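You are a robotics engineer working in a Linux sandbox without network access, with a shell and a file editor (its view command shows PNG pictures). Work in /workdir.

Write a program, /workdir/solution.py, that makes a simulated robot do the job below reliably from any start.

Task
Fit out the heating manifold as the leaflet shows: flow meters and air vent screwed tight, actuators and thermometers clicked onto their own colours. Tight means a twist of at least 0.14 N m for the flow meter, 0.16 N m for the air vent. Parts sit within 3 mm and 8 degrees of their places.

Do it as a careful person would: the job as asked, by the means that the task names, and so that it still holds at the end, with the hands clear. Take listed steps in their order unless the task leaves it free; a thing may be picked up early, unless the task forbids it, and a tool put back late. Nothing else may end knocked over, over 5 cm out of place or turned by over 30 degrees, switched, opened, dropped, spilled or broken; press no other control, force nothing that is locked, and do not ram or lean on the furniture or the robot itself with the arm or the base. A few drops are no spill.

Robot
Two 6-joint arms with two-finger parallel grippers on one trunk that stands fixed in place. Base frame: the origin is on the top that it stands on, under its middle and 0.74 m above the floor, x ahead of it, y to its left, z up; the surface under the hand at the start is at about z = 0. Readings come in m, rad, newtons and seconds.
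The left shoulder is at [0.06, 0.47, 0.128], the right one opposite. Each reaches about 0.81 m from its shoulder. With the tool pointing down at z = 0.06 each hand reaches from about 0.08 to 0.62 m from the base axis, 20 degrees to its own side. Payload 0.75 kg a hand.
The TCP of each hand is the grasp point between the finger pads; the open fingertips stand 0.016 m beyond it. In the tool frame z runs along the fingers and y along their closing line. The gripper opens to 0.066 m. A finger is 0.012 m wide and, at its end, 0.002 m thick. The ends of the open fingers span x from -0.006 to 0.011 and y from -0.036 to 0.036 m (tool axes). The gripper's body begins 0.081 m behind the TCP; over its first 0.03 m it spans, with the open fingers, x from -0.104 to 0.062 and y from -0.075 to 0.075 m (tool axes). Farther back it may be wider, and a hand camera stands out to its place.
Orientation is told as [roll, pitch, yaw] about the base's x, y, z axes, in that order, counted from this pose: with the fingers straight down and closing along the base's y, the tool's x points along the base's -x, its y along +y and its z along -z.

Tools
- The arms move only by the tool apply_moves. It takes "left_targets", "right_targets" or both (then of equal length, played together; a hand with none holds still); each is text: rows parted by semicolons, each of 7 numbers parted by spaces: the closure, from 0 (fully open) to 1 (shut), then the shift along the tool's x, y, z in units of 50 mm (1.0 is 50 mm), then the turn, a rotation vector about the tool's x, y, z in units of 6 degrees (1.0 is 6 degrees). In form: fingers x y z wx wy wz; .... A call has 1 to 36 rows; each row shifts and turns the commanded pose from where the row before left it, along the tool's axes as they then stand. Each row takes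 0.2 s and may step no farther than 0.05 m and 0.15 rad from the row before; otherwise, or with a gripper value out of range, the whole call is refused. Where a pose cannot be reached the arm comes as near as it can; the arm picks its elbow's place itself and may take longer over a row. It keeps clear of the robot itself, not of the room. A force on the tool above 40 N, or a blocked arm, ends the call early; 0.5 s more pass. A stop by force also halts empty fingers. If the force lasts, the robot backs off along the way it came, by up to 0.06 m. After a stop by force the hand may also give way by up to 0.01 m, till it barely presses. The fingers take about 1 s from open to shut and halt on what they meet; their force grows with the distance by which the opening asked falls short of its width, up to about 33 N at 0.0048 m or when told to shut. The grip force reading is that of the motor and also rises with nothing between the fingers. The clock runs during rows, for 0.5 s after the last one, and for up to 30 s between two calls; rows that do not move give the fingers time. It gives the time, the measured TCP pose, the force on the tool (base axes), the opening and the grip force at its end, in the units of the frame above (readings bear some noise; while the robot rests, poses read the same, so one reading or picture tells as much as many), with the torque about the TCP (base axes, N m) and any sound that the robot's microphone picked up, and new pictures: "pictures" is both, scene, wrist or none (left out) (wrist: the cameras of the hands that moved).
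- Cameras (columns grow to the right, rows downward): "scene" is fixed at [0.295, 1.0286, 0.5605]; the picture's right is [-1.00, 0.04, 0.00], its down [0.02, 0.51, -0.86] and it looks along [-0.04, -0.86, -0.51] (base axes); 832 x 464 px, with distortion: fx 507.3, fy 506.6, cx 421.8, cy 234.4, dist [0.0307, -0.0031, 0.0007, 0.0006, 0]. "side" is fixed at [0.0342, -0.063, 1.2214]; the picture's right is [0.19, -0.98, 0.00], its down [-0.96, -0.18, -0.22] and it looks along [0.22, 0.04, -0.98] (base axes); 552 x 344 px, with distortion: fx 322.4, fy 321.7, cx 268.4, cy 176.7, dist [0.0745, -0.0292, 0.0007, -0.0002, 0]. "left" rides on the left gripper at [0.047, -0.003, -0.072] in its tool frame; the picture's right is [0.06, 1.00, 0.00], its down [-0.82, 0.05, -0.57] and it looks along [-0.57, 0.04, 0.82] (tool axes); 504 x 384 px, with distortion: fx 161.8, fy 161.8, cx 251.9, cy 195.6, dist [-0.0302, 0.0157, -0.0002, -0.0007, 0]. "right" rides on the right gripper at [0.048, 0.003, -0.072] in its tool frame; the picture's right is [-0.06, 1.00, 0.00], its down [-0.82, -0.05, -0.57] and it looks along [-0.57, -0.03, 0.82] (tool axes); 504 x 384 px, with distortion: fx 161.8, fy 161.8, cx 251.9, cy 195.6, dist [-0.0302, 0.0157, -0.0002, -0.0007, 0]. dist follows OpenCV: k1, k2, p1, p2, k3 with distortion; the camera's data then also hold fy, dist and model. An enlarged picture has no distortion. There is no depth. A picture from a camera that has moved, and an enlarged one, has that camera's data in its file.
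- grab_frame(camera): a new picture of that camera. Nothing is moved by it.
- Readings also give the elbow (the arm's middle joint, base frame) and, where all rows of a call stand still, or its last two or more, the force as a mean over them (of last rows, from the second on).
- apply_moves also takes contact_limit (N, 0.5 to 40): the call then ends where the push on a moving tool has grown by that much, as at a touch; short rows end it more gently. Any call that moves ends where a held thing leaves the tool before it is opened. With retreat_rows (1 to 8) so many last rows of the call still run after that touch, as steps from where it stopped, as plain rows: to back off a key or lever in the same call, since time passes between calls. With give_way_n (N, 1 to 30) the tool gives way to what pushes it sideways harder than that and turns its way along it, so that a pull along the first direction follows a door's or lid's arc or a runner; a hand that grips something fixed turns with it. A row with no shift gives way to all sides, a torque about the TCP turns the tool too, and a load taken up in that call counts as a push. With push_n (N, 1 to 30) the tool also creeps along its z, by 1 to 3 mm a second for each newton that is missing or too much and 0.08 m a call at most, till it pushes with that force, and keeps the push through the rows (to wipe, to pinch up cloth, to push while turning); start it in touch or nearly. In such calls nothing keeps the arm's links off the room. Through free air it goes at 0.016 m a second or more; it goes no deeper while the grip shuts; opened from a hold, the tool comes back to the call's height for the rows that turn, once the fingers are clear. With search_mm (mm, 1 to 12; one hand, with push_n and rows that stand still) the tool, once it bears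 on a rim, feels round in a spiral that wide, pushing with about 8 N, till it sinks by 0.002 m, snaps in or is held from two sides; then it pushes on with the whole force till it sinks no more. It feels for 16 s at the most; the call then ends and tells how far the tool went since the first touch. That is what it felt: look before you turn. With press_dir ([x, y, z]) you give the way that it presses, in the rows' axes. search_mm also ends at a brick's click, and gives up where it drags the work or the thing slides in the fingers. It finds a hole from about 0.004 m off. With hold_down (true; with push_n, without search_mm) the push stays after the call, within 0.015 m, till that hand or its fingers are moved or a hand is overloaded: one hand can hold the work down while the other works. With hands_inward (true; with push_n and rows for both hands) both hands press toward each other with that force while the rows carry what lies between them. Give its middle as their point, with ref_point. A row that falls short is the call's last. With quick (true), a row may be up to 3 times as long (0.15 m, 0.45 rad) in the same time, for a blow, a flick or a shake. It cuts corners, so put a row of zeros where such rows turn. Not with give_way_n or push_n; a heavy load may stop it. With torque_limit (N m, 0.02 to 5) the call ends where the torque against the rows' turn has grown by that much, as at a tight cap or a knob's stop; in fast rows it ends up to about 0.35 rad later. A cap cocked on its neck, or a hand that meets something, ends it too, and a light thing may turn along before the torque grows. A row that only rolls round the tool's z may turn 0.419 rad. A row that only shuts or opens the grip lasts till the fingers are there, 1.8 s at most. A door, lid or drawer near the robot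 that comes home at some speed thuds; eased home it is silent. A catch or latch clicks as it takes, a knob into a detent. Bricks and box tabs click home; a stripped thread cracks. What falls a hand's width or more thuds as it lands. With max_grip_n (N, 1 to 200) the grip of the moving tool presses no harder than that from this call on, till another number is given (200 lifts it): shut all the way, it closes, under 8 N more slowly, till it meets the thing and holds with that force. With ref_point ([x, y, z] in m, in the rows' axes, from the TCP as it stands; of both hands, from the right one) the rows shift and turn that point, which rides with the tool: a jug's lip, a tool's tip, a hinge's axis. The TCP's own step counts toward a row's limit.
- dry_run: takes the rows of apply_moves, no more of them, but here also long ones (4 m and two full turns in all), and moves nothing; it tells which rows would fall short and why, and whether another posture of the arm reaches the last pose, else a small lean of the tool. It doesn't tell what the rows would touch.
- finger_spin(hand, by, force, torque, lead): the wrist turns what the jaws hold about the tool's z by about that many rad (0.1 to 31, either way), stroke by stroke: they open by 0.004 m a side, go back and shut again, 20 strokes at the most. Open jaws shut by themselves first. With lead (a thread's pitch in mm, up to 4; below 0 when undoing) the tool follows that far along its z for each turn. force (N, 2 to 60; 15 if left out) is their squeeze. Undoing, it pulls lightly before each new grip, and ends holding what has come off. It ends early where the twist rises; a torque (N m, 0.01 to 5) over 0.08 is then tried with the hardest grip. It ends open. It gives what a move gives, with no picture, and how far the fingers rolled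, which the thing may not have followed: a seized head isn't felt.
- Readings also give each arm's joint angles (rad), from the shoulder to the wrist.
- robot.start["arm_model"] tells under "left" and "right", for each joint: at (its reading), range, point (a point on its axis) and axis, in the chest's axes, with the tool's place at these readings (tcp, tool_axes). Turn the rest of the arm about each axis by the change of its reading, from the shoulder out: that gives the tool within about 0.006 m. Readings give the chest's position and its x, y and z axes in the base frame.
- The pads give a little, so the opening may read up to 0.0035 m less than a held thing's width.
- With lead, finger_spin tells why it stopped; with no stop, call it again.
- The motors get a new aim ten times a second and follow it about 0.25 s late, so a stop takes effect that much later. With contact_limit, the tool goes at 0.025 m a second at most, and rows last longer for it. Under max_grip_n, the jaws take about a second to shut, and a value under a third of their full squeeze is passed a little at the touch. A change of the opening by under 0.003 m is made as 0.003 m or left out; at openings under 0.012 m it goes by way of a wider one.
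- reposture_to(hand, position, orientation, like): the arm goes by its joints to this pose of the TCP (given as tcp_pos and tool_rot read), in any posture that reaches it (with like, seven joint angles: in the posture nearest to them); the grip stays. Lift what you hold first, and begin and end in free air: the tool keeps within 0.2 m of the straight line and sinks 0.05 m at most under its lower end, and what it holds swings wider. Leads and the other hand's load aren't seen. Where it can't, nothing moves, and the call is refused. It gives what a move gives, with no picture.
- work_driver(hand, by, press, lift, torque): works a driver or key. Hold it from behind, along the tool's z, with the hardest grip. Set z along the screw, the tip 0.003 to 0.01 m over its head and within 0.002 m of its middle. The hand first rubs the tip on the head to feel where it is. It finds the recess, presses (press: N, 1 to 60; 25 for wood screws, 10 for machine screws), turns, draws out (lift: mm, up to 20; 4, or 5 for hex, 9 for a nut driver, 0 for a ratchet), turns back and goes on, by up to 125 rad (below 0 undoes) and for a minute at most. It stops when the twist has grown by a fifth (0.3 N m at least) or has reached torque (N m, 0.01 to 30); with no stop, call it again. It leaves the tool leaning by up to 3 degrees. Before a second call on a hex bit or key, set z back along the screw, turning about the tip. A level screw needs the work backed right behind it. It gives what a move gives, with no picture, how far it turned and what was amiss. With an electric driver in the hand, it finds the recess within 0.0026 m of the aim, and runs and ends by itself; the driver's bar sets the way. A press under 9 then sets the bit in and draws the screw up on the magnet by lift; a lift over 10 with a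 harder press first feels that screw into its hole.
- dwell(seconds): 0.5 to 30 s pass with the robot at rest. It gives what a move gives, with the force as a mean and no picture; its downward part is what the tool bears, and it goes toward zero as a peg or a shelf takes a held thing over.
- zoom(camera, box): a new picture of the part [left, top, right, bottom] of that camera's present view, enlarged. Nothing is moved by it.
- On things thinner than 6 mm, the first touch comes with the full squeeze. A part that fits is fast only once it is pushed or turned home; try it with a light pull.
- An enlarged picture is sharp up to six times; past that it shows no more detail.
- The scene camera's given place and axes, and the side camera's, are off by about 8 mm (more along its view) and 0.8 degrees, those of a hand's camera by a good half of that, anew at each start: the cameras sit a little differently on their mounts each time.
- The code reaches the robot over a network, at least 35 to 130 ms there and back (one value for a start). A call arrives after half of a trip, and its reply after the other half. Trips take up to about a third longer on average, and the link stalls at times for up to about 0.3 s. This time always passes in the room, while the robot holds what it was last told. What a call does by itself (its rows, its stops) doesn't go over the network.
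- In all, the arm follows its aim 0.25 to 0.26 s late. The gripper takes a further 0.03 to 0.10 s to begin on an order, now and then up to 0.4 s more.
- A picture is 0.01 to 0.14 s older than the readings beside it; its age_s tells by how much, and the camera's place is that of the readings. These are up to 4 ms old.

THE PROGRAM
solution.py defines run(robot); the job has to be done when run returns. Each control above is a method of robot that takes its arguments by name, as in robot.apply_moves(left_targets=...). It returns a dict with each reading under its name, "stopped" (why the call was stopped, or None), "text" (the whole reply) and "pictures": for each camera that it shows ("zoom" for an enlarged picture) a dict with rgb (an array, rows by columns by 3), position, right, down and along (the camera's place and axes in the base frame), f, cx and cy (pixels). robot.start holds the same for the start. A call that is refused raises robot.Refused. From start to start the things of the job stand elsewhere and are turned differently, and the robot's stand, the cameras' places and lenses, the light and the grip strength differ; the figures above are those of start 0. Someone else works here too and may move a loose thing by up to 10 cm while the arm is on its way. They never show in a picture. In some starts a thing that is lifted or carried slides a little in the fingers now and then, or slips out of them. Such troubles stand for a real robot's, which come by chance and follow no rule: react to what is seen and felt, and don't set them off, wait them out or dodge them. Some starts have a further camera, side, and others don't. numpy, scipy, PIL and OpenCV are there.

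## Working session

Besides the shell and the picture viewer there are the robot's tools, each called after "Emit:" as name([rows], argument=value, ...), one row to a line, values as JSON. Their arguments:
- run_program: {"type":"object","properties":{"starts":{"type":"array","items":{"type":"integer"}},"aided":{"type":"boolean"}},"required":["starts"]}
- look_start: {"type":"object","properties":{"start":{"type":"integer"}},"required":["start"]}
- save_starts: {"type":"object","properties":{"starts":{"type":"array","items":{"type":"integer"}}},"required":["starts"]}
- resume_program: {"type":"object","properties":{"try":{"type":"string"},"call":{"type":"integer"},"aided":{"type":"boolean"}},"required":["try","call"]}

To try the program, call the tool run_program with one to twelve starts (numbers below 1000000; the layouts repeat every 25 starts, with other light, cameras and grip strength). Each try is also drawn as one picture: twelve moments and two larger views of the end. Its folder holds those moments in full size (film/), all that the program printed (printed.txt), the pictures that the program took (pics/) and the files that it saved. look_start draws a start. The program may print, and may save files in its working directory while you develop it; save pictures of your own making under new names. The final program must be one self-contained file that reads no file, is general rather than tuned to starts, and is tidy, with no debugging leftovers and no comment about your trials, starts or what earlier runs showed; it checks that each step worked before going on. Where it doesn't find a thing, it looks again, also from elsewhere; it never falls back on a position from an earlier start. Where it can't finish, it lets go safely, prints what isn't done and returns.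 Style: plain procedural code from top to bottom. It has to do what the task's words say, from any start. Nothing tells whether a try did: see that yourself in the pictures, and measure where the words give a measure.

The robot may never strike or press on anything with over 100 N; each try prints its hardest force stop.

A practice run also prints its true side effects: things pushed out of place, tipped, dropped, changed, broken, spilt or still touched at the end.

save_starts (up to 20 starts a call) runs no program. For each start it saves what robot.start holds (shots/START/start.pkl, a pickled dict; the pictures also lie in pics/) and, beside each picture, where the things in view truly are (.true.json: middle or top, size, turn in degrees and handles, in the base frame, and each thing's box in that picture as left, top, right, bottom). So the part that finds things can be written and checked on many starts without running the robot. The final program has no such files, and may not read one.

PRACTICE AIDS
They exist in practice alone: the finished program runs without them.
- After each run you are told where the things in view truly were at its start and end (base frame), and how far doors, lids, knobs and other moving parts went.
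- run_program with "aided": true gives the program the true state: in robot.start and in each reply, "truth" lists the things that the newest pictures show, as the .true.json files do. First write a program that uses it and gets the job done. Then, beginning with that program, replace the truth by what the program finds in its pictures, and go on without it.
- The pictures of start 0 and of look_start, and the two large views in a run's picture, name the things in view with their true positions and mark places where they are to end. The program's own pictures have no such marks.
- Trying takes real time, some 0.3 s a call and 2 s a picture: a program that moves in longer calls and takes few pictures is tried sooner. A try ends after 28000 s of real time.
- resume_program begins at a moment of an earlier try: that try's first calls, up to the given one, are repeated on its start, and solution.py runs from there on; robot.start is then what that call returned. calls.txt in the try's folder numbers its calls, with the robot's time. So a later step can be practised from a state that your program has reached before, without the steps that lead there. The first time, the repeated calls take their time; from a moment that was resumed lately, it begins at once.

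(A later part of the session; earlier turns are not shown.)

Emit:
run_program(starts=[97,98,99,100,101,102,103,104,105,106,107,108])

```text
start 97: the program ran to its end; ended at 1434 s after 784 calls; force stops 0; side effects: none; picture: runs/056_start97/film.png
truly, at the start (base frame, m): locking collar middle [0.447, 0.282, 0.007], turned -136.0 degrees; locking collar middle [0.577, 0.386, 0.007], turned -153.0 degrees; locking collar middle [0.505, -0.04, 0.007], turned 162.0 degrees; locking collar middle [0.452, -0.049, 0.007], turned 145.0 degrees; valve insert middle [0.463, -0.473, 0.016], turned 151.0 degrees; valve insert middle [0.152, -0.34, 0.016], turned 60.0 degrees; valve insert middle [0.457, -0.263, 0.016], turned 1.0 degrees; valve insert middle [0.362, -0.509, 0.016], turned -46.0 degrees; yellow actuator middle [0.145, -0.203, 0.02], turned 86.0 degrees; blue actuator middle [0.395, -0.407, 0.02], turned 99.0 degrees; green actuator middle [0.302, -0.549, 0.02], turned -3.0 degrees; orange actuator middle [0.551, -0.211, 0.02], turned -12.0 degrees; flow meter middle [0.424, 0.437, 0.011], turned 109.0 degrees; flow meter middle [0.465, 0.203, 0.011], turned 153.0 degrees; flow meter middle [0.182, 0.166, 0.011], turned 117.0 degrees; flow meter middle [0.548, 0.501, 0.011], turned 60.0 degrees
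truly, at the end (base frame, m): locking collar middle [0.377, 0.031, 0.113], turned -170.0 degrees; locking collar middle [0.378, 0.086, 0.113], turned 164.0 degrees; locking collar middle [0.377, -0.025, 0.113], turned 180.0 degrees; locking collar middle [0.378, -0.08, 0.113], turned 65.0 degrees; valve insert middle [0.268, 0.085, 0.095], turned -142.0 degrees; valve insert middle [0.268, -0.079, 0.095], turned -170.0 degrees; valve insert middle [0.268, 0.031, 0.095], turned 25.0 degrees; valve insert middle [0.268, -0.024, 0.095], turned 25.0 degrees; yellow actuator middle [0.268, -0.024, 0.108], turned -90.0 degrees; blue actuator middle [0.267, 0.086, 0.108], turned -136.0 degrees; green actuator middle [0.267, 0.031, 0.108], turned -93.0 degrees; orange actuator middle [0.268, -0.079, 0.108], turned -82.0 degrees; flow meter middle [0.378, -0.079, 0.114], turned -172.0 degrees; flow meter middle [0.377, 0.086, 0.114], turned 8.0 degrees; flow meter middle [0.377, 0.031, 0.114], turned -133.0 degrees; flow meter middle [0.378, -0.024, 0.114], turned 175.0 degrees
The manifold is fitted out.

start 98: the program ran to its end; ended at 1375 s after 727 calls; force stops 0; side effects: none; picture: runs/056_start98/film.png
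truly, at the start (base frame, m): locking collar middle [0.287, 0.437, 0.007], turned 3.0 degrees; locking collar middle [0.442, -0.061, 0.007], turned -22.0 degrees; locking collar middle [0.402, 0.291, 0.007], turned 33.0 degrees; locking collar middle [0.383, 0.21, 0.007], turned 13.0 degrees; valve insert middle [0.356, -0.257, 0.016], turned -29.0 degrees; valve insert middle [0.324, -0.411, 0.016], turned 159.0 degrees; valve insert middle [0.379, -0.41, 0.016], turned 81.0 degrees; valve insert middle [0.45, -0.422, 0.016], turned -47.0 degrees; yellow actuator middle [0.47, -0.482, 0.02], turned 29.0 degrees; blue actuator middle [0.304, -0.489, 0.02], turned -92.0 degrees; green actuator middle [0.332, -0.333, 0.02], turned -154.0 degrees; orange actuator middle [0.413, -0.146, 0.02], turned 60.0 degrees; flow meter middle [0.418, 0.461, 0.011], turned -157.0 degrees; flow meter middle [0.376, 0.368, 0.011], turned -127.0 degrees; flow meter middle [0.413, 0.044, 0.011], turned -127.0 degrees; flow meter middle [0.132, 0.169, 0.011], turned 176.0 degrees
truly, at the end (base frame, m): locking collar middle [0.328, 0.035, 0.113], turned -58.0 degrees; locking collar middle [0.328, -0.021, 0.113], turned -7.0 degrees; locking collar middle [0.329, -0.075, 0.113], turned -47.0 degrees; locking collar middle [0.328, -0.13, 0.113], turned 130.0 degrees; valve insert middle [0.219, -0.02, 0.095], turned -133.0 degrees; valve insert middle [0.219, -0.075, 0.095], turned 129.0 degrees; valve insert middle [0.219, 0.035, 0.095], turned 39.0 degrees; yellow actuator middle [0.218, -0.075, 0.108], turned -93.0 degrees; blue actuator middle [0.219, 0.035, 0.108], turned -90.0 degrees; green actuator middle [0.219, -0.02, 0.108], turned -119.0 degrees; orange actuator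 middle [0.218, -0.13, 0.108], turned -92.0 degrees; flow meter middle [0.329, 0.035, 0.114], turned 30.0 degrees; flow meter middle [0.328, -0.075, 0.114], turned 151.0 degrees; flow meter middle [0.328, -0.13, 0.114], turned -37.0 degrees; flow meter middle [0.329, -0.02, 0.114], turned -157.0 degrees; air vent middle [0.328, -0.188, 0.113], turned 92.0 degrees
The manifold is fitted out.

start 99: the program ran to its end; ended at 1464 s after 761 calls; force stops 0; side effects: none; picture: runs/056_start99/film.png
truly, at the start (base frame, m): locking collar middle [0.164, 0.342, 0.007], turned 147.0 degrees; locking collar middle [0.363, 0.568, 0.007], turned 95.0 degrees; locking collar middle [0.489, 0.105, 0.007], turned 48.0 degrees; locking collar middle [0.488, 0.539, 0.007], turned -57.0 degrees; valve insert middle [0.211, -0.267, 0.016], turned 9.0 degrees; valve insert middle [0.534, -0.023, 0.016], turned 178.0 degrees; valve insert middle [0.202, -0.112, 0.016], turned -126.0 degrees; valve insert middle [0.424, -0.374, 0.016], turned -126.0 degrees; yellow actuator middle [0.292, -0.502, 0.02], turned 164.0 degrees; blue actuator middle [0.399, -0.287, 0.02], turned 79.0 degrees; green actuator middle [0.361, -0.17, 0.02], turned -59.0 degrees; orange actuator middle [0.474, -0.219, 0.02], turned -172.0 degrees; flow meter middle [0.494, 0.38, 0.011], turned 146.0 degrees; flow meter middle [0.499, 0.219, 0.011], turned -89.0 degrees; flow meter middle [0.571, 0.311, 0.011], turned -64.0 degrees; flow meter middle [0.164, 0.242, 0.011], turned 169.0 degrees
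truly, at the end (base frame, m): locking collar middle [0.379, -0.03, 0.113], turned -112.0 degrees; locking collar middle [0.38, 0.079, 0.113], turned 39.0 degrees; locking collar middle [0.38, 0.024, 0.113], turned 31.0 degrees; locking collar middle [0.379, 0.135, 0.113], turned -122.0 degrees; valve insert middle [0.27, 0.079, 0.096], turned 30.0 degrees; valve insert middle [0.27, 0.025, 0.095], turned -150.0 degrees; valve insert middle [0.27, 0.135, 0.095], turned -159.0 degrees; valve insert middle [0.27, -0.029, 0.095], turned -79.0 degrees; yellow actuator middle [0.269, 0.025, 0.108], turned -180.0 degrees; blue actuator middle [0.27, 0.135, 0.108], turned -165.0 degrees; green actuator middle [0.27, 0.08, 0.108], turned -74.0 degrees; orange actuator middle [0.269, -0.03, 0.108], turned -90.0 degrees; flow meter middle [0.38, 0.135, 0.114], turned 57.0 degrees; flow meter middle [0.38, 0.08, 0.114], turned -125.0 degrees; flow meter middle [0.379, 0.025, 0.114], turned 103.0 degrees; flow meter middle [0.379, -0.03, 0.114], turned -167.0 degrees
The manifold is fitted out.

start 100: the program ran to its end; ended at 1508 s after 813 calls; force stops 0; side effects: none; picture: runs/056_start100/film.png
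truly, at the start (base frame, m): locking collar middle [0.122, 0.311, 0.007], turned -149.0 degrees; locking collar middle [0.475, 0.118, 0.007], turned -172.0 degrees; locking collar middle [0.494, 0.55, 0.007], turned -152.0 degrees; locking collar middle [0.22, 0.45, 0.007], turned 14.0 degrees; valve insert middle [0.135, -0.265, 0.016], turned 3.0 degrees; valve insert middle [0.497, -0.056, 0.016], turned -119.0 degrees; valve insert middle [0.194, -0.067, 0.016], turned -173.0 degrees; valve insert middle [0.432, -0.18, 0.016], turned -145.0 degrees; yellow actuator middle [0.113, -0.005, 0.02], turned 128.0 degrees; blue actuator middle [0.478, -0.117, 0.02], turned 9.0 degrees; green actuator middle [0.358, -0.339, 0.02], turned 65.0 degrees; orange actuator middle [0.567, -0.249, 0.02], turned -172.0 degrees; flow meter middle [0.589, 0.471, 0.011], turned 133.0 degrees; flow meter middle [0.517, 0.45, 0.011], turned -41.0 degrees; flow meter middle [0.453, 0.344, 0.011], turned -109.0 degrees; flow meter middle [0.453, 0.397, 0.011], turned 38.0 degrees
truly, at the end (base frame, m): locking collar middle [0.378, 0.075, 0.113], turned -107.0 degrees; locking collar middle [0.379, 0.185, 0.113], turned 175.0 degrees; locking collar middle [0.378, 0.13, 0.113], turned 107.0 degrees; locking collar middle [0.378, 0.021, 0.113], turned 88.0 degrees; valve insert middle [0.269, 0.13, 0.095], turned -74.0 degrees; valve insert middle [0.268, 0.02, 0.096], turned -96.0 degrees; valve insert middle [0.269, 0.185, 0.095], turned 151.0 degrees; valve insert middle [0.268, 0.076, 0.095], turned -106.0 degrees; yellow actuator middle [0.268, 0.075, 0.108], turned -128.0 degrees; blue actuator middle [0.268, 0.185, 0.108], turned 93.0 degrees; green actuator middle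 [0.268, 0.13, 0.108], turned -123.0 degrees; orange actuator middle [0.268, 0.02, 0.108], turned -92.0 degrees; flow meter middle [0.378, 0.185, 0.114], turned -129.0 degrees; flow meter middle [0.378, 0.075, 0.114], turned -122.0 degrees; flow meter middle [0.378, 0.13, 0.114], turned -125.0 degrees; flow meter middle [0.378, 0.02, 0.114], turned -152.0 degrees
The manifold is fitted out.

start 101: the program ran to its end; ended at 1552 s after 805 calls; force stops 0; side effects: none; picture: runs/056_start101/film.png
truly, at the start (base frame, m): locking collar middle [0.113, -0.011, 0.007], turned -47.0 degrees; locking collar middle [0.248, 0.38, 0.007], turned -59.0 degrees; locking collar middle [0.561, 0.086, 0.007], turned 111.0 degrees; locking collar middle [0.441, 0.152, 0.007], turned -56.0 degrees; valve insert middle [0.422, -0.602, 0.016], turned 123.0 degrees; valve insert middle [0.217, -0.495, 0.016], turned -175.0 degrees; valve insert middle [0.286, -0.297, 0.016], turned -100.0 degrees; valve insert middle [0.453, -0.252, 0.016], turned -148.0 degrees; yellow actuator middle [0.396, -0.401, 0.02], turned 170.0 degrees; blue actuator middle [0.167, -0.266, 0.02], turned 19.0 degrees; green actuator middle [0.257, -0.648, 0.02], turned -115.0 degrees; orange actuator middle [0.492, -0.417, 0.02], turned 144.0 degrees; flow meter middle [0.485, 0.336, 0.011], turned 106.0 degrees; flow meter middle [0.175, 0.16, 0.011], turned -128.0 degrees; flow meter middle [0.147, 0.256, 0.011], turned -151.0 degrees; flow meter middle [0.477, 0.052, 0.011], turned -36.0 degrees
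truly, at the end (base frame, m): locking collar middle [0.379, -0.015, 0.113], turned 33.0 degrees; locking collar middle [0.379, -0.181, 0.113], turned 172.0 degrees; locking collar middle [0.38, -0.125, 0.113], turned 31.0 degrees; locking collar middle [0.379, -0.07, 0.113], turned -122.0 degrees; valve insert middle [0.27, -0.015, 0.095], turned -155.0 degrees; valve insert middle [0.27, -0.18, 0.095], turned 18.0 degrees; valve insert middle [0.27, -0.125, 0.095], turned -153.0 degrees; yellow actuator middle [0.269, -0.125, 0.108], turned -105.0 degrees; blue actuator middle [0.27, -0.015, 0.108], turned 175.0 degrees; green actuator middle [0.269, -0.07, 0.108], turned -76.0 degrees; orange actuator middle [0.269, -0.18, 0.108], turned -91.0 degrees; flow meter middle [0.379, -0.126, 0.114], turned -62.0 degrees; flow meter middle [0.379, -0.071, 0.114], turned 174.0 degrees; flow meter middle [0.38, -0.016, 0.114], turned 53.0 degrees; flow meter middle [0.379, -0.181, 0.114], turned -60.0 degrees; air vent middle [0.379, -0.239, 0.113], turned -47.0 degrees
The manifold is fitted out.

start 102: the program ran to its end; ended at 1623 s after 841 calls; force stops 0; side effects: none; picture: runs/056_start102/film.png
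truly, at the start (base frame, m): locking collar middle [0.468, 0.12, 0.007], turned 55.0 degrees; locking collar middle [0.479, 0.218, 0.007], turned -104.0 degrees; locking collar middle [0.603, 0.359, 0.007], turned 32.0 degrees; locking collar middle [0.5, 0.327, 0.007], turned 23.0 degrees; valve insert middle [0.225, -0.276, 0.016], turned 170.0 degrees; valve insert middle [0.37, -0.424, 0.016], turned 83.0 degrees; valve insert middle [0.202, -0.113, 0.016], turned -29.0 degrees; valve insert middle [0.376, -0.249, 0.016], turned -144.0 degrees; yellow actuator middle [0.415, -0.331, 0.02], turned 61.0 degrees; blue actuator middle [0.397, -0.578, 0.02], turned -17.0 degrees; green actuator middle [0.233, -0.549, 0.02], turned 142.0 degrees; orange actuator middle [0.481, -0.013, 0.02], turned -119.0 degrees; flow meter middle [0.19, 0.035, 0.011], turned -11.0 degrees; flow meter middle [0.383, 0.162, 0.011], turned 50.0 degrees; flow meter middle [0.098, 0.185, 0.011], turned 158.0 degrees; flow meter middle [0.336, 0.457, 0.011], turned -10.0 degrees
truly, at the end (base frame, m): locking collar middle [0.379, 0.034, 0.113], turned 59.0 degrees; locking collar middle [0.378, -0.076, 0.113], turned -170.0 degrees; locking collar middle [0.378, -0.021, 0.113], turned -3.0 degrees; locking collar middle [0.378, -0.131, 0.113], turned 43.0 degrees; valve insert middle [0.27, 0.035, 0.095], turned -168.0 degrees; valve insert middle [0.268, -0.075, 0.095], turned 135.0 degrees; valve insert middle [0.269, -0.02, 0.095], turned 23.0 degrees; valve insert middle [0.268, -0.13, 0.095], turned -168.0 degrees; yellow actuator middle [0.268, -0.075, 0.108], turned -89.0 degrees; blue actuator middle [0.269, 0.035, 0.108], turned -76.0 degrees; green actuator middle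 [0.269, -0.02, 0.108], turned 130.0 degrees; orange actuator middle [0.268, -0.13, 0.108], turned -73.0 degrees; flow meter middle [0.379, -0.021, 0.114], turned -109.0 degrees; flow meter middle [0.378, -0.131, 0.114], turned -26.0 degrees; flow meter middle [0.379, 0.034, 0.114], turned 44.0 degrees; flow meter middle [0.378, -0.076, 0.114], turned 176.0 degrees
The manifold is fitted out.

start 103: the program ran to its end; ended at 1538 s after 806 calls; force stops 0; side effects: none; picture: runs/056_start103/film.png
truly, at the start (base frame, m): locking collar middle [0.397, 0.201, 0.007], turned -55.0 degrees; locking collar middle [0.481, 0.036, 0.007], turned -73.0 degrees; locking collar middle [0.396, -0.106, 0.007], turned -178.0 degrees; locking collar middle [0.411, 0.016, 0.007], turned -96.0 degrees; valve insert middle [0.412, -0.383, 0.016], turned 90.0 degrees; valve insert middle [0.38, -0.609, 0.016], turned 136.0 degrees; valve insert middle [0.498, -0.577, 0.016], turned -125.0 degrees; valve insert middle [0.369, -0.4, 0.016], turned -118.0 degrees; yellow actuator middle [0.316, -0.49, 0.02], turned -32.0 degrees; blue actuator middle [0.237, -0.696, 0.02], turned -93.0 degrees; green actuator middle [0.406, -0.323, 0.02], turned -82.0 degrees; orange actuator middle [0.123, -0.32, 0.02], turned -5.0 degrees; flow meter middle [0.147, 0.281, 0.011], turned -5.0 degrees; flow meter middle [0.222, 0.357, 0.011], turned 141.0 degrees; flow meter middle [0.373, 0.358, 0.011], turned 39.0 degrees; flow meter middle [0.045, -0.091, 0.011], turned -62.0 degrees
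truly, at the end (base frame, m): locking collar middle [0.327, -0.233, 0.113], turned -46.0 degrees; locking collar middle [0.331, -0.069, 0.113], turned -92.0 degrees; locking collar middle [0.33, -0.178, 0.113], turned 120.0 degrees; locking collar middle [0.33, -0.123, 0.113], turned -121.0 degrees; valve insert middle [0.219, -0.231, 0.095], turned 70.0 degrees; valve insert middle [0.221, -0.067, 0.095], turned -132.0 degrees; valve insert middle [0.22, -0.121, 0.096], turned -57.0 degrees; valve insert middle [0.219, -0.177, 0.096], turned -75.0 degrees; yellow actuator middle [0.219, -0.176, 0.108], turned -91.0 degrees; blue actuator middle [0.221, -0.066, 0.108], turned -89.0 degrees; green actuator middle [0.22, -0.121, 0.108], turned -85.0 degrees; orange actuator middle [0.218, -0.231, 0.108], turned -84.0 degrees; flow meter middle [0.329, -0.178, 0.114], turned 134.0 degrees; flow meter middle [0.328, -0.233, 0.114], turned -35.0 degrees; flow meter middle [0.331, -0.068, 0.114], turned 163.0 degrees; flow meter middle [0.33, -0.123, 0.114], turned -50.0 degrees
The manifold is fitted out.

start 104: the program ran to its end; ended at 1561 s after 807 calls; force stops 0; side effects: none; picture: runs/056_start104/film.png
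truly, at the start (base frame, m): locking collar middle [0.529, 0.295, 0.007], turned 127.0 degrees; locking collar middle [0.201, 0.273, 0.007], turned 148.0 degrees; locking collar middle [0.468, 0.09, 0.007], turned -70.0 degrees; locking collar middle [0.26, 0.442, 0.007], turned 0.0 degrees; valve insert middle [0.239, -0.362, 0.016], turned -115.0 degrees; valve insert middle [0.463, -0.118, 0.016], turned -110.0 degrees; valve insert middle [0.062, -0.297, 0.016], turned -131.0 degrees; valve insert middle [0.494, -0.3, 0.016], turned 172.0 degrees; yellow actuator middle [0.382, -0.392, 0.02], turned -6.0 degrees; blue actuator middle [0.416, -0.245, 0.02], turned 21.0 degrees; green actuator middle [0.468, -0.055, 0.02], turned -30.0 degrees; orange actuator middle [0.153, -0.052, 0.02], turned -164.0 degrees; flow meter middle [0.43, 0.369, 0.011], turned -30.0 degrees; flow meter middle [0.267, 0.339, 0.011], turned 14.0 degrees; flow meter middle [0.149, 0.197, 0.011], turned 119.0 degrees; flow meter middle [0.424, 0.522, 0.011], turned 105.0 degrees
truly, at the end (base frame, m): locking collar middle [0.38, 0.084, 0.113], turned 81.0 degrees; locking collar middle [0.38, 0.03, 0.113], turned 149.0 degrees; locking collar middle [0.378, -0.08, 0.113], turned -35.0 degrees; locking collar middle [0.379, -0.026, 0.113], turned 174.0 degrees; valve insert middle [0.27, 0.085, 0.095], turned -34.0 degrees; valve insert middle [0.269, -0.079, 0.095], turned -180.0 degrees; valve insert middle [0.269, -0.024, 0.095], turned -46.0 degrees; valve insert middle [0.27, 0.029, 0.097], turned -146.0 degrees; yellow actuator middle [0.269, -0.025, 0.108], turned -93.0 degrees; blue actuator middle [0.27, 0.085, 0.108], turned 179.0 degrees; green actuator middle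 [0.27, 0.03, 0.108], turned 179.0 degrees; orange actuator middle [0.269, -0.08, 0.108], turned -90.0 degrees; flow meter middle [0.379, -0.081, 0.114], turned 157.0 degrees; flow meter middle [0.379, -0.026, 0.114], turned -81.0 degrees; flow meter middle [0.38, 0.084, 0.114], turned 81.0 degrees; flow meter middle [0.38, 0.029, 0.114], turned 178.0 degrees
The manifold is fitted out.

start 105: the program ran to its end; ended at 1432 s after 782 calls; force stops 0; side effects: none; picture: runs/056_start105/film.png
truly, at the start (base frame, m): locking collar middle [0.507, 0.343, 0.007], turned -106.0 degrees; locking collar middle [0.365, 0.3, 0.007], turned 45.0 degrees; locking collar middle [0.439, 0.353, 0.007], turned -34.0 degrees; locking collar middle [0.409, 0.172, 0.007], turned -94.0 degrees; valve insert middle [0.326, -0.393, 0.016], turned -171.0 degrees; valve insert middle [0.067, -0.202, 0.016], turned 124.0 degrees; valve insert middle [0.239, -0.231, 0.016], turned 106.0 degrees; valve insert middle [0.482, -0.29, 0.016], turned -5.0 degrees; yellow actuator middle [0.026, -0.307, 0.02], turned 81.0 degrees; blue actuator middle [0.33, -0.323, 0.02], turned -11.0 degrees; green actuator middle [0.198, -0.556, 0.02], turned -80.0 degrees; orange actuator middle [0.342, -0.234, 0.02], turned 96.0 degrees; flow meter middle [0.286, 0.498, 0.011], turned -170.0 degrees; flow meter middle [0.034, 0.218, 0.011], turned 160.0 degrees; flow meter middle [0.315, 0.304, 0.011], turned -25.0 degrees; flow meter middle [0.376, 0.524, 0.011], turned -23.0 degrees
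truly, at the end (base frame, m): locking collar middle [0.28, 0.031, 0.113], turned -148.0 degrees; locking collar middle [0.279, 0.085, 0.113], turned 11.0 degrees; locking collar middle [0.279, -0.079, 0.113], turned -56.0 degrees; locking collar middle [0.279, -0.025, 0.113], turned -110.0 degrees; valve insert middle [0.169, -0.024, 0.095], turned -114.0 degrees; valve insert middle [0.17, 0.086, 0.095], turned 114.0 degrees; valve insert middle [0.169, 0.03, 0.098], turned 46.0 degrees; yellow actuator middle [0.169, -0.024, 0.108], turned -74.0 degrees; blue actuator middle [0.169, 0.086, 0.108], turned -122.0 degrees; green actuator middle [0.169, 0.031, 0.109], turned -80.0 degrees; orange actuator middle [0.169, -0.079, 0.108], turned -149.0 degrees; flow meter middle [0.279, 0.03, 0.114], turned 25.0 degrees; flow meter middle [0.279, -0.025, 0.114], turned 169.0 degrees; flow meter middle [0.279, -0.08, 0.114], turned -142.0 degrees; flow meter middle [0.279, 0.085, 0.114], turned -134.0 degrees; air vent middle [0.279, -0.138, 0.113], turned -166.0 degrees
The manifold is fitted out.

start 106: the program ran to its end; ended at 1415 s after 761 calls; force stops 0; side effects: none; picture: runs/056_start106/film.png
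truly, at the start (base frame, m): locking collar middle [0.58, 0.292, 0.007], turned -27.0 degrees; locking collar middle [0.144, 0.094, 0.007], turned 155.0 degrees; locking collar middle [0.437, -0.101, 0.007], turned 55.0 degrees; locking collar middle [0.385, 0.309, 0.007], turned -166.0 degrees; valve insert middle [0.182, -0.423, 0.016], turned -73.0 degrees; valve insert middle [0.145, -0.213, 0.016], turned -12.0 degrees; valve insert middle [0.414, -0.433, 0.016], turned -152.0 degrees; valve insert middle [0.079, -0.166, 0.016], turned -34.0 degrees; yellow actuator middle [0.102, -0.327, 0.02], turned 111.0 degrees; blue actuator middle [0.44, -0.517, 0.02], turned -57.0 degrees; green actuator middle [0.392, -0.368, 0.02], turned 102.0 degrees; orange actuator middle [0.132, -0.622, 0.02], turned 68.0 degrees; flow meter middle [0.532, 0.186, 0.011], turned 12.0 degrees; flow meter middle [0.106, 0.268, 0.011], turned 135.0 degrees; flow meter middle [0.432, 0.176, 0.011], turned 67.0 degrees; flow meter middle [0.279, 0.412, 0.011], turned 109.0 degrees
truly, at the end (base frame, m): locking collar middle [0.33, -0.017, 0.113], turned -72.0 degrees; locking collar middle [0.328, -0.127, 0.113], turned -180.0 degrees; locking collar middle [0.329, -0.072, 0.113], turned 67.0 degrees; locking collar middle [0.329, -0.182, 0.113], turned -152.0 degrees; valve insert middle [0.218, -0.181, 0.096], turned 26.0 degrees; valve insert middle [0.219, -0.07, 0.096], turned 43.0 degrees; valve insert middle [0.219, -0.126, 0.095], turned -43.0 degrees; valve insert middle [0.22, -0.016, 0.095], turned -42.0 degrees; yellow actuator middle [0.219, -0.126, 0.108], turned -93.0 degrees; blue actuator middle [0.22, -0.016, 0.108], turned -136.0 degrees; green actuator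 middle [0.219, -0.071, 0.108], turned -92.0 degrees; orange actuator middle [0.218, -0.181, 0.108], turned -81.0 degrees; flow meter middle [0.329, -0.072, 0.114], turned 179.0 degrees; flow meter middle [0.329, -0.127, 0.114], turned -72.0 degrees; flow meter middle [0.33, -0.017, 0.114], turned 80.0 degrees; flow meter middle [0.328, -0.182, 0.114], turned -96.0 degrees
The manifold is fitted out.

start 107: the program ran to its end; ended at 1463 s after 792 calls; force stops 0; side effects: none; picture: runs/056_start107/film.png
truly, at the start (base frame, m): locking collar middle [0.45, 0.544, 0.007], turned -145.0 degrees; locking collar middle [0.598, 0.39, 0.007], turned -136.0 degrees; locking collar middle [0.182, 0.368, 0.007], turned -38.0 degrees; locking collar middle [0.5, 0.278, 0.007], turned 130.0 degrees; valve insert middle [0.284, -0.487, 0.016], turned 12.0 degrees; valve insert middle [0.458, -0.111, 0.016], turned -75.0 degrees; valve insert middle [0.462, -0.033, 0.016], turned 118.0 degrees; valve insert middle [0.448, -0.288, 0.016], turned 178.0 degrees; yellow actuator middle [0.516, -0.387, 0.02], turned -64.0 degrees; blue actuator middle [0.378, -0.257, 0.02], turned 71.0 degrees; green actuator middle [0.514, -0.272, 0.02], turned -158.0 degrees; orange actuator middle [0.086, -0.257, 0.02], turned -83.0 degrees; flow meter middle [0.432, 0.373, 0.011], turned 76.0 degrees; flow meter middle [0.082, 0.086, 0.011], turned -54.0 degrees; flow meter middle [0.47, 0.219, 0.011], turned 48.0 degrees; flow meter middle [0.147, 0.188, 0.011], turned 143.0 degrees
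truly, at the end (base frame, m): locking collar middle [0.378, -0.025, 0.113], turned 33.0 degrees; locking collar middle [0.378, 0.03, 0.113], turned -180.0 degrees; locking collar middle [0.378, -0.081, 0.113], turned 58.0 degrees; locking collar middle [0.379, 0.085, 0.113], turned 3.0 degrees; valve insert middle [0.269, 0.03, 0.096], turned -148.0 degrees; valve insert middle [0.268, -0.079, 0.095], turned -7.0 degrees; valve insert middle [0.27, 0.085, 0.095], turned -127.0 degrees; yellow actuator middle [0.268, -0.025, 0.108], turned -87.0 degrees; blue actuator middle [0.269, 0.085, 0.108], turned 165.0 degrees; green actuator middle [0.269, 0.03, 0.108], turned -149.0 degrees; orange actuator middle [0.268, -0.08, 0.108], turned -75.0 degrees; flow meter middle [0.379, 0.029, 0.114], turned -144.0 degrees; flow meter middle [0.379, 0.084, 0.114], turned -51.0 degrees; flow meter middle [0.378, -0.081, 0.114], turned 175.0 degrees; flow meter middle [0.378, -0.026, 0.114], turned 177.0 degrees; air vent middle [0.377, -0.139, 0.113], turned 162.0 degrees
The manifold is fitted out.

start 108: the program ran to its end; ended at 1699 s after 914 calls; force stops 0; side effects: none; picture: runs/056_start108/film.png
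truly, at the start (base frame, m): locking collar middle [0.52, 0.132, 0.007], turned -25.0 degrees; locking collar middle [0.446, 0.14, 0.007], turned 23.0 degrees; locking collar middle [0.459, 0.05, 0.007], turned 166.0 degrees; locking collar middle [0.204, 0.271, 0.007], turned -111.0 degrees; valve insert middle [0.472, -0.285, 0.016], turned 87.0 degrees; valve insert middle [0.221, -0.335, 0.016], turned 154.0 degrees; valve insert middle [0.199, -0.416, 0.016], turned -42.0 degrees; valve insert middle [0.118, -0.584, 0.016], turned -126.0 degrees; yellow actuator middle [0.393, -0.546, 0.02], turned 61.0 degrees; blue actuator middle [0.359, -0.378, 0.02], turned -179.0 degrees; green actuator middle [0.174, -0.152, 0.02], turned 5.0 degrees; orange actuator middle [0.436, -0.438, 0.02], turned 30.0 degrees; flow meter middle [0.3, 0.404, 0.011], turned 48.0 degrees; flow meter middle [0.19, 0.105, 0.011], turned 14.0 degrees; flow meter middle [0.526, 0.268, 0.011], turned -107.0 degrees; flow meter middle [0.439, 0.323, 0.011], turned 35.0 degrees
truly, at the end (base frame, m): locking collar middle [0.378, -0.128, 0.113], turned -145.0 degrees; locking collar middle [0.378, -0.072, 0.113], turned 16.0 degrees; locking collar middle [0.38, -0.018, 0.113], turned -166.0 degrees; locking collar middle [0.377, -0.183, 0.113], turned -137.0 degrees; valve insert middle [0.267, -0.181, 0.095], turned -97.0 degrees; valve insert middle [0.27, -0.016, 0.095], turned -171.0 degrees; valve insert middle [0.269, -0.072, 0.096], turned 147.0 degrees; valve insert middle [0.268, -0.126, 0.095], turned 88.0 degrees; yellow actuator middle [0.268, -0.126, 0.108], turned -93.0 degrees; blue actuator middle [0.27, -0.016, 0.108], turned 165.0 degrees; green actuator middle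 [0.269, -0.071, 0.108], turned 98.0 degrees; orange actuator middle [0.267, -0.181, 0.108], turned -96.0 degrees; flow meter middle [0.379, -0.073, 0.114], turned 157.0 degrees; flow meter middle [0.377, -0.183, 0.114], turned -135.0 degrees; flow meter middle [0.378, -0.128, 0.114], turned -70.0 degrees; flow meter middle [0.38, -0.018, 0.114], turned 161.0 degrees
The manifold is fitted out.
```

```bash
cd /workdir && md5sum solution.py keep/final_v2.py && wc solution.py && ls runs | tail -15 && cat dev/ends.py && python3 dev/ends.py 056
```

```text
4cdc3129b57d910822853e3cb15b0a15  solution.py
4cdc3129b57d910822853e3cb15b0a15  keep/final_v2.py
  2145  14248 109830 solution.py
055_start94
055_start95
055_start96
056_start100
056_start101
056_start102
056_start103
056_start104
056_start105
056_start106
056_start107
056_start108
056_start97
056_start98
056_start99
import sys,glob,cv2,numpy as np
sys.path.insert(0,'/workdir/dev')
from mont import mont
ims=[];lab=[]
for d in sorted(glob.glob('/workdir/runs/'+sys.argv[1]+'_*'),key=lambda d:int(d.split('start')[1])):
    im=cv2.imread(sorted(glob.glob(d+'/film/*.png'))[-1]); ims.append(im); lab.append(d.split('_')[1])
print(ims[0].shape, cv2.imread(d+'/film.png').shape)
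h,w=ims[0].shape[:2]
mont([cv2.resize(i[int(h*.2):int(h*.62),int(w*.38):int(w*.64)],None,fx=2,fy=2,interpolation=cv2.INTER_CUBIC) for i in ims],4,labels=lab)
(400, 640, 3) (1000, 1280, 3)
```

```bash
cd /workdir && cat src/i_mount.py
```

```text
# ---------------------------------------------------------------- mounting

NEARBY = sorted(np.column_stack(grid(*[np.arange(-2, 3) * .003] * 2, [0])), key=norm)


def home_of(job, name, port):
    """Where the part stands when it is home on this port."""
    kind = name.split()[-1]
    level = MOUNTS[kind]["level"]
    return dict(solid(name, ports_at(*job["manifold"])[port]["foot"] + UP * level), port=port,
                sunk=-level if kind in PLUGS else -1, crooked=False, locked=False, fast=False, presses=0)


def placed(job, name, port):
    return next((part for part in job["parts"] if part["name"] == name and part.get("port") == port), None)


def fixtures(job, but=None):
    """The ports and the parts on them as they show: an actuator covers its seat, and a collar makes one with its meter."""
    parts = [part for part in job["parts"] if "port" in part and part is not but]
    covered = [part["port"] for part in job["parts"] if "port" in part and kind_of(part) == "actuator"]
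    collared = [part["port"] for part in job["parts"] if "port" in part and kind_of(part) == "collar"]
    things = [port for k, port in enumerate(ports_at(*job["manifold"])) if k not in covered]
    for part in parts:
        if kind_of(part) == "meter" and part["port"] in collared:
            things.append(dict(part, name="collared meter"))
        elif kind_of(part) == "actuator" or part["port"] not in covered + collared:
            things.append(part)
    return things


def move_manifold(job, pivot, motion):
    """Notes that the manifold, with all that is on it, has slid on the table."""
    spin = about(2, motion[5])
    shift = pivot + motion[:3] * [1, 1, 0] - spin @ pivot
    job["manifold"] = shift + spin @ job["manifold"][0], spin @ job["manifold"][1]
    for part in job["parts"]:
        if "port" in part:
            part.update(moved(part, shift, spin))


def sight_home(job, arm, view, name, port):
    """Where the part's home lies for this arm in this posture, going by the ports and parts round it."""
    home, part = home_of(job, name, port), placed(job, name, port)
    near = [thing for thing in fixtures(job, part) if norm((thing["foot"] - home["foot"])[:2]) < .13]
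    others = [moved(arm["held"], *tool_pose(arm))] if arm["held"] else [part] if part and name != "collar" else []
    best = dict(quality=-1)
    for shift in NEARBY:
        found = fit(view, [moved(thing, shift, np.eye(3)) for thing in near], home["foot"] + shift,
                    [.002, .002, .0001, .002, .002, .006], .002, others, rounds=8)
        if found["points"] < 40 and not shift.any():
            return home
        best = max(best, dict(found, motion=found["motion"] + [*shift, 0, 0, 0]), key=lambda found: found["quality"])
        if best["roughly"] > .6:
            break
    note("  home", best["quality"], best["points"], best["roughly"], best["motion"] * 1000); show(view, best["things"] + others, "home")  #dbg
    if best["roughly"] < .44:
        job["manifold moved"] = True
        raise Trouble("the manifold is not where it was")
    if norm(best["motion"][:2]) > .002:
        move_manifold(job, home["foot"], best["motion"])
    return dict(home, foot=home["foot"] + best["motion"][:3] * [1, 1, 0])


def set_in(job, arm, name, port, q):
    """Brings the held part over its place and taps it lightly till it has entered. Returns its home as felt.

    If the hand drifts aside as it sinks, the part has caught on the rim and swung in the fingers.
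    """
    mounting, failed = MOUNTS[name.split()[-1]], []
    for _ in range(8):
        seen = sight_home(job, arm, hover(job, arm, home_of(job, name, port), q, mounting["clear"] + .02), name, port)
        offsets = np.column_stack(grid(*[np.arange(-12, 13) * .00025] * 2, [0]))
        odds = np.exp(-(norm(offsets) / .0015) ** 2)
        odds *= np.prod([1 - .8 * np.exp(-(norm(offsets - miss) / .0012) ** 2) for miss in failed], 0)
        target = dict(seen, foot=seen["foot"] + offsets[odds.argmax()])
        settle(arm, arm["held"], raised(target, mounting["meets"] + .009), .001, .02, 2)
        settle(arm, arm["held"], raised(target, mounting["meets"] + .003), .0007, .02, 5)
        note("  above", st(arm, seen))  #dbg
        miss = push_in(arm, arm["held"], target, mounting["entered"] - .001, .002, [(2, 0), (4, 0), (4, 2)])
        if mounting["entered"] < miss[2] < mounting["meets"] - .001:
            miss = push_in(arm, arm["held"], target, mounting["entered"], .002, [(6, 3)])
        check_grip(arm)
        swung = norm(miss[:2]) > .003
        if miss[2] < mounting["entered"] and not swung:
            return dict(target, foot=target["foot"] + miss * [1, 1, 0])
        failed.append(offsets[odds.argmax()] + miss * [1, 1, 0] * (.3 if swung else 1))
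        q = arm["q"]
        ease(arm)
        slide(arm, *pose_for(arm["held"], raised(target, mounting["clear"] + .02), tool_pose(arm)[1]), pace=.3, rest=0)
    job["manifold moved"] = True
    raise Trouble("the part does not go in")


def mount_held(job, arm, name, port, q):
    """Sets the held part on its port, pushes it as far as it goes, and leaves it there."""
    kind, clicks = name.split()[-1], arm["clicks"]
    job["scene"] = home_of(job, name, port)["foot"]
    home = set_in(job, arm, name, port, q)
    if kind in SCREWED:
        push_in(arm, arm["held"], home, .0065, .002, [(4, 0), (7, 2)])
    elif kind == "collar":
        push_in(arm, arm["held"], home, .0015, .012, [(4, 0), (8, 2)])
    elif arm["clicks"] == clicks:
        push_in(arm, arm["held"], home, -.003, .004, [(8, 2), (15, 0), (22, 0)])
    part = raised(home_of(job, name, port), max(miss_of(arm, arm["held"], home)[2], 0))
    let_go(job, arm, part, MOUNTS[kind]["clear"] + .02)
    part["locked"] = kind in CLICKED and arm["clicks"] > clicks
    if kind not in SCREWED:
        inspect(job, arm, part)


def fit_on_port(view, home, others):
    """The part as it stands on its port: upright at some height, a little aside from where it is expected, or leaning."""
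    mounting, fits = MOUNTS[kind_of(home)], []
    heights = np.arange(0, mounting["clear"] + .001, .002)
    batches = [[(shift + UP * height, UP, [.001], .02) for height in heights] for shift in NEARBY[:9]]
    batches.insert(5, [(UP * .6 * mounting["meets"], about(2, heading) @ about(1, lean) @ UP, [.003, .001], .1)
                       for heading, lean in zip(*grid(np.arange(24) * np.pi / 12, [.13, .2, .27]))])
    for batch in batches:
        for shift, axis, reaches, swing in batch:
            found = dict(things=[dict(home, foot=home["foot"] + shift, axis=axis, sunk=home["sunk"] - shift[2])])
            for reach in reaches:
                spread = [reaches[0], reaches[0], .002, swing, swing, swing]
                found = fit(view, found["things"], middle(found["things"][0]), spread, reach, others, rounds=5)
            fits.append(found)
        best = max(fits, key=lambda found: found["quality"] - .3 * angle_between(found["things"][0]["axis"], UP))
        if best["quality"] > .55:
            break
    return best


def inspect(job, arm, part, view=None):
    """Measures how the part stands on its port. Returns its home as seen from here, and its height above that."""
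    kind, home = kind_of(part), home_of(job, part["name"], part["port"])
    view = view or look_at(arm, np.vstack([hull_of(home), hull_of(raised(part, .005))]), .03)
    home = sight_home(job, arm, view, part["name"], part["port"])
    others = [thing for thing in fixtures(job) if norm((thing["foot"] - home["foot"])[:2]) > .01]
    found = fit_on_port(view, home, others)
    miss, axis = found["things"][0]["foot"] - home["foot"], found["things"][0]["axis"]
    note("  inspect", part["name"], found["quality"], found["points"], miss * 1000, np.degrees(axis[:2]), found["roughly"]); show(view, found["things"], "inspect", others)  #dbg
    if found["quality"] < .43 or found["roughly"] < .51:
        raise Trouble(f"the {part['name']} is not seen on its port")
    crooked = angle_between(axis, UP) > .11 and not part["locked"]
    part.update(foot=home_of(job, part["name"], part["port"])["foot"] + miss * [crooked, crooked, 1],
                axis=axis if crooked else UP, sunk=home["sunk"] - miss[2], crooked=crooked)
    if part["locked"]:
        part["fast"] = miss[2] < (.0015 if kind in SCREWED else .0025)
    else:
        part["fast"] = miss[2] < .0014 and kind not in SCREWED + CLICKED and not crooked
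    return dict(home, foot=home["foot"] + miss * [1, 1, 0] * (norm(miss[:2]) > .0015)), miss[2]


def come_over(job, part, rise):
    """Brings the better placed hand over the part, as upright as it reaches.

    Returns the arm, the part in tool axes as it lies when the fingertips are on it, and the joint readings above it.
    """
    mounting, leans, options = MOUNTS[kind_of(part)], np.arange(0, .8, .02), []
    for arm in job["arms"]:
        outward = (part["foot"] - SHOULDERS[arm["side"]])[:2]
        R = about(2, heading_of(outward)) @ about(1, -leans) @ TOOL_DOWN
        p = part["foot"] + UP * mounting["touch"] - R @ FINGERTIP
        above = joints_for(arm, p + UP * rise, R)
        low, high = joint_margin(joints_for(arm, p + UP * .005, R)) > .02, joint_margin(above) > .02
        if (low & high).any():
            cost = norm(outward) + leans[low.argmax()] - .03 * (job["busy"] == arm["side"])
            options.append((cost, arm, seen_from(part, p[low.argmax()], R[low.argmax()]), above[(low & high).argmax()]))
    if not options:
        raise Trouble(f"the {part['name']} is out of reach from above")
    _, arm, grasp, above = min(options, key=lambda option: option[0])
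    take_turn(job, arm)
    job["scene"] = part["foot"]
    arm["closure"] = closure_for(mounting["gap"])
    travel(job, arm, above)
    return arm, grasp, above


def roll_hand(arm, angle, step=.41, **options):
    """Turns the hand about its fingers."""
    count = int(np.ceil(abs(angle) / step + 1e-6))
    return send(arm, np.tile([0, 0, 0, 0, 0, angle / count], (count, 1)), **options)


def tighten(arm, wanted):
    """Turns on in small steps till the twist stays well above the wanted one. Returns the twist that was held."""
    twists = [0]
    while len(twists) < 3 or (len(twists) < 7 and np.mean(twists[-2:]) < wanted + .1 and arm["q"][5] < JOINT_HIGH[5]):
        twists.append(roll_hand(arm, .1 if twists[-1] < .3 else .01)[arm["side"] + "_moment"][2])
    note("  twists", np.array(twists))  #dbg
    return np.convolve(twists, [.5, .5]).max()


def screw_tight(job, part):
    """Screws the part down stroke by stroke, till it stands at home and resists with enough twist."""
    mounting, wanted = MOUNTS[kind_of(part)], TIGHT[kind_of(part)]
    arm, grasp, above = come_over(job, part, SHAPES[part["name"]]["high"] - mounting["touch"] + .012)
    home, height = inspect(job, arm, part)
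    if part["crooked"]:
        return
    settle(arm, grasp, raised(home, height + .004), .002, .01, 2)
    for stroke in range(8):
        roll_hand(arm, -2.7 - arm["q"][5])
        settle(arm, grasp, raised(home, height + .001), .0013, .0025, 4)
        arm["closure"] = 1
        send(arm, np.zeros((1, 6)))
        note("  grip", st(arm, home, grasp), arm["gap"] * 1000, arm["reply"][arm["side"] + "_gripper_force"])  #dbg
        if not -.014 < arm["gap"] - mounting["gap"] < -.006:
            raise Trouble(f"the fingers do not find the {part['name']}")
        stopped = roll_hand(arm, 2.45 - arm["q"][5], .41 if height > .0016 else .25, torque_limit=.14)["stopped"]
        part["locked"] = bool(stopped) and tighten(arm, wanted) > wanted + (.09 if stroke < 5 else .05)
        height = max(height - THREAD_PITCH * (arm["q"][5] + 2.7) / (2 * np.pi), 0)
        astray = norm(miss_of(arm, grasp, home)[:2]) > .002
        note("  stroke", st(arm, home, grasp), arm["gap"] * 1000, arm["q"][5], arm["reply"][arm["side"] + "_moment"][2])  #dbg
        arm["closure"] = closure_for(mounting["gap"])
        send(arm, np.zeros((1, 6)))
        if stopped or astray or stroke > 2:
            home, height = inspect(job, arm, part)
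            if part["fast"]:
                break
    roll_hand(arm, above[5] - arm["q"][5])
    slide(arm, *tool_pose(arm, above), pace=.5, rest=0)


def press_home(job, part):
    """Presses the part down with the fingertips, harder and harder, till it clicks or sinks no more."""
    arm, grasp, above = come_over(job, part, .04 if kind_of(part) == "collar" else .025)
    home, height = inspect(job, arm, part)
    if part["crooked"] or (part["fast"] and height < .0008):
        return
    clicks = arm["clicks"]
    settle(arm, grasp, raised(home, height + .012), .001, .02, 2)
    settle(arm, grasp, raised(home, height + (.009 if kind_of(part) == "insert" else .005)), .001, .01, 4)
    forces = [(force, 0) for force in (6, 14, 21, 26, 30, 33)[:4 + part["presses"]]]
    push_in(arm, grasp, home, -.003, .003, forces, 35 + 3 * part["presses"])
    ease(arm)
    slide(arm, *tool_pose(arm, above), pace=.3)
    part["presses"] += 1
    part["locked"] |= arm["clicks"] > clicks or kind_of(part) not in CLICKED or part["presses"] > 2
    inspect(job, arm, part)
```

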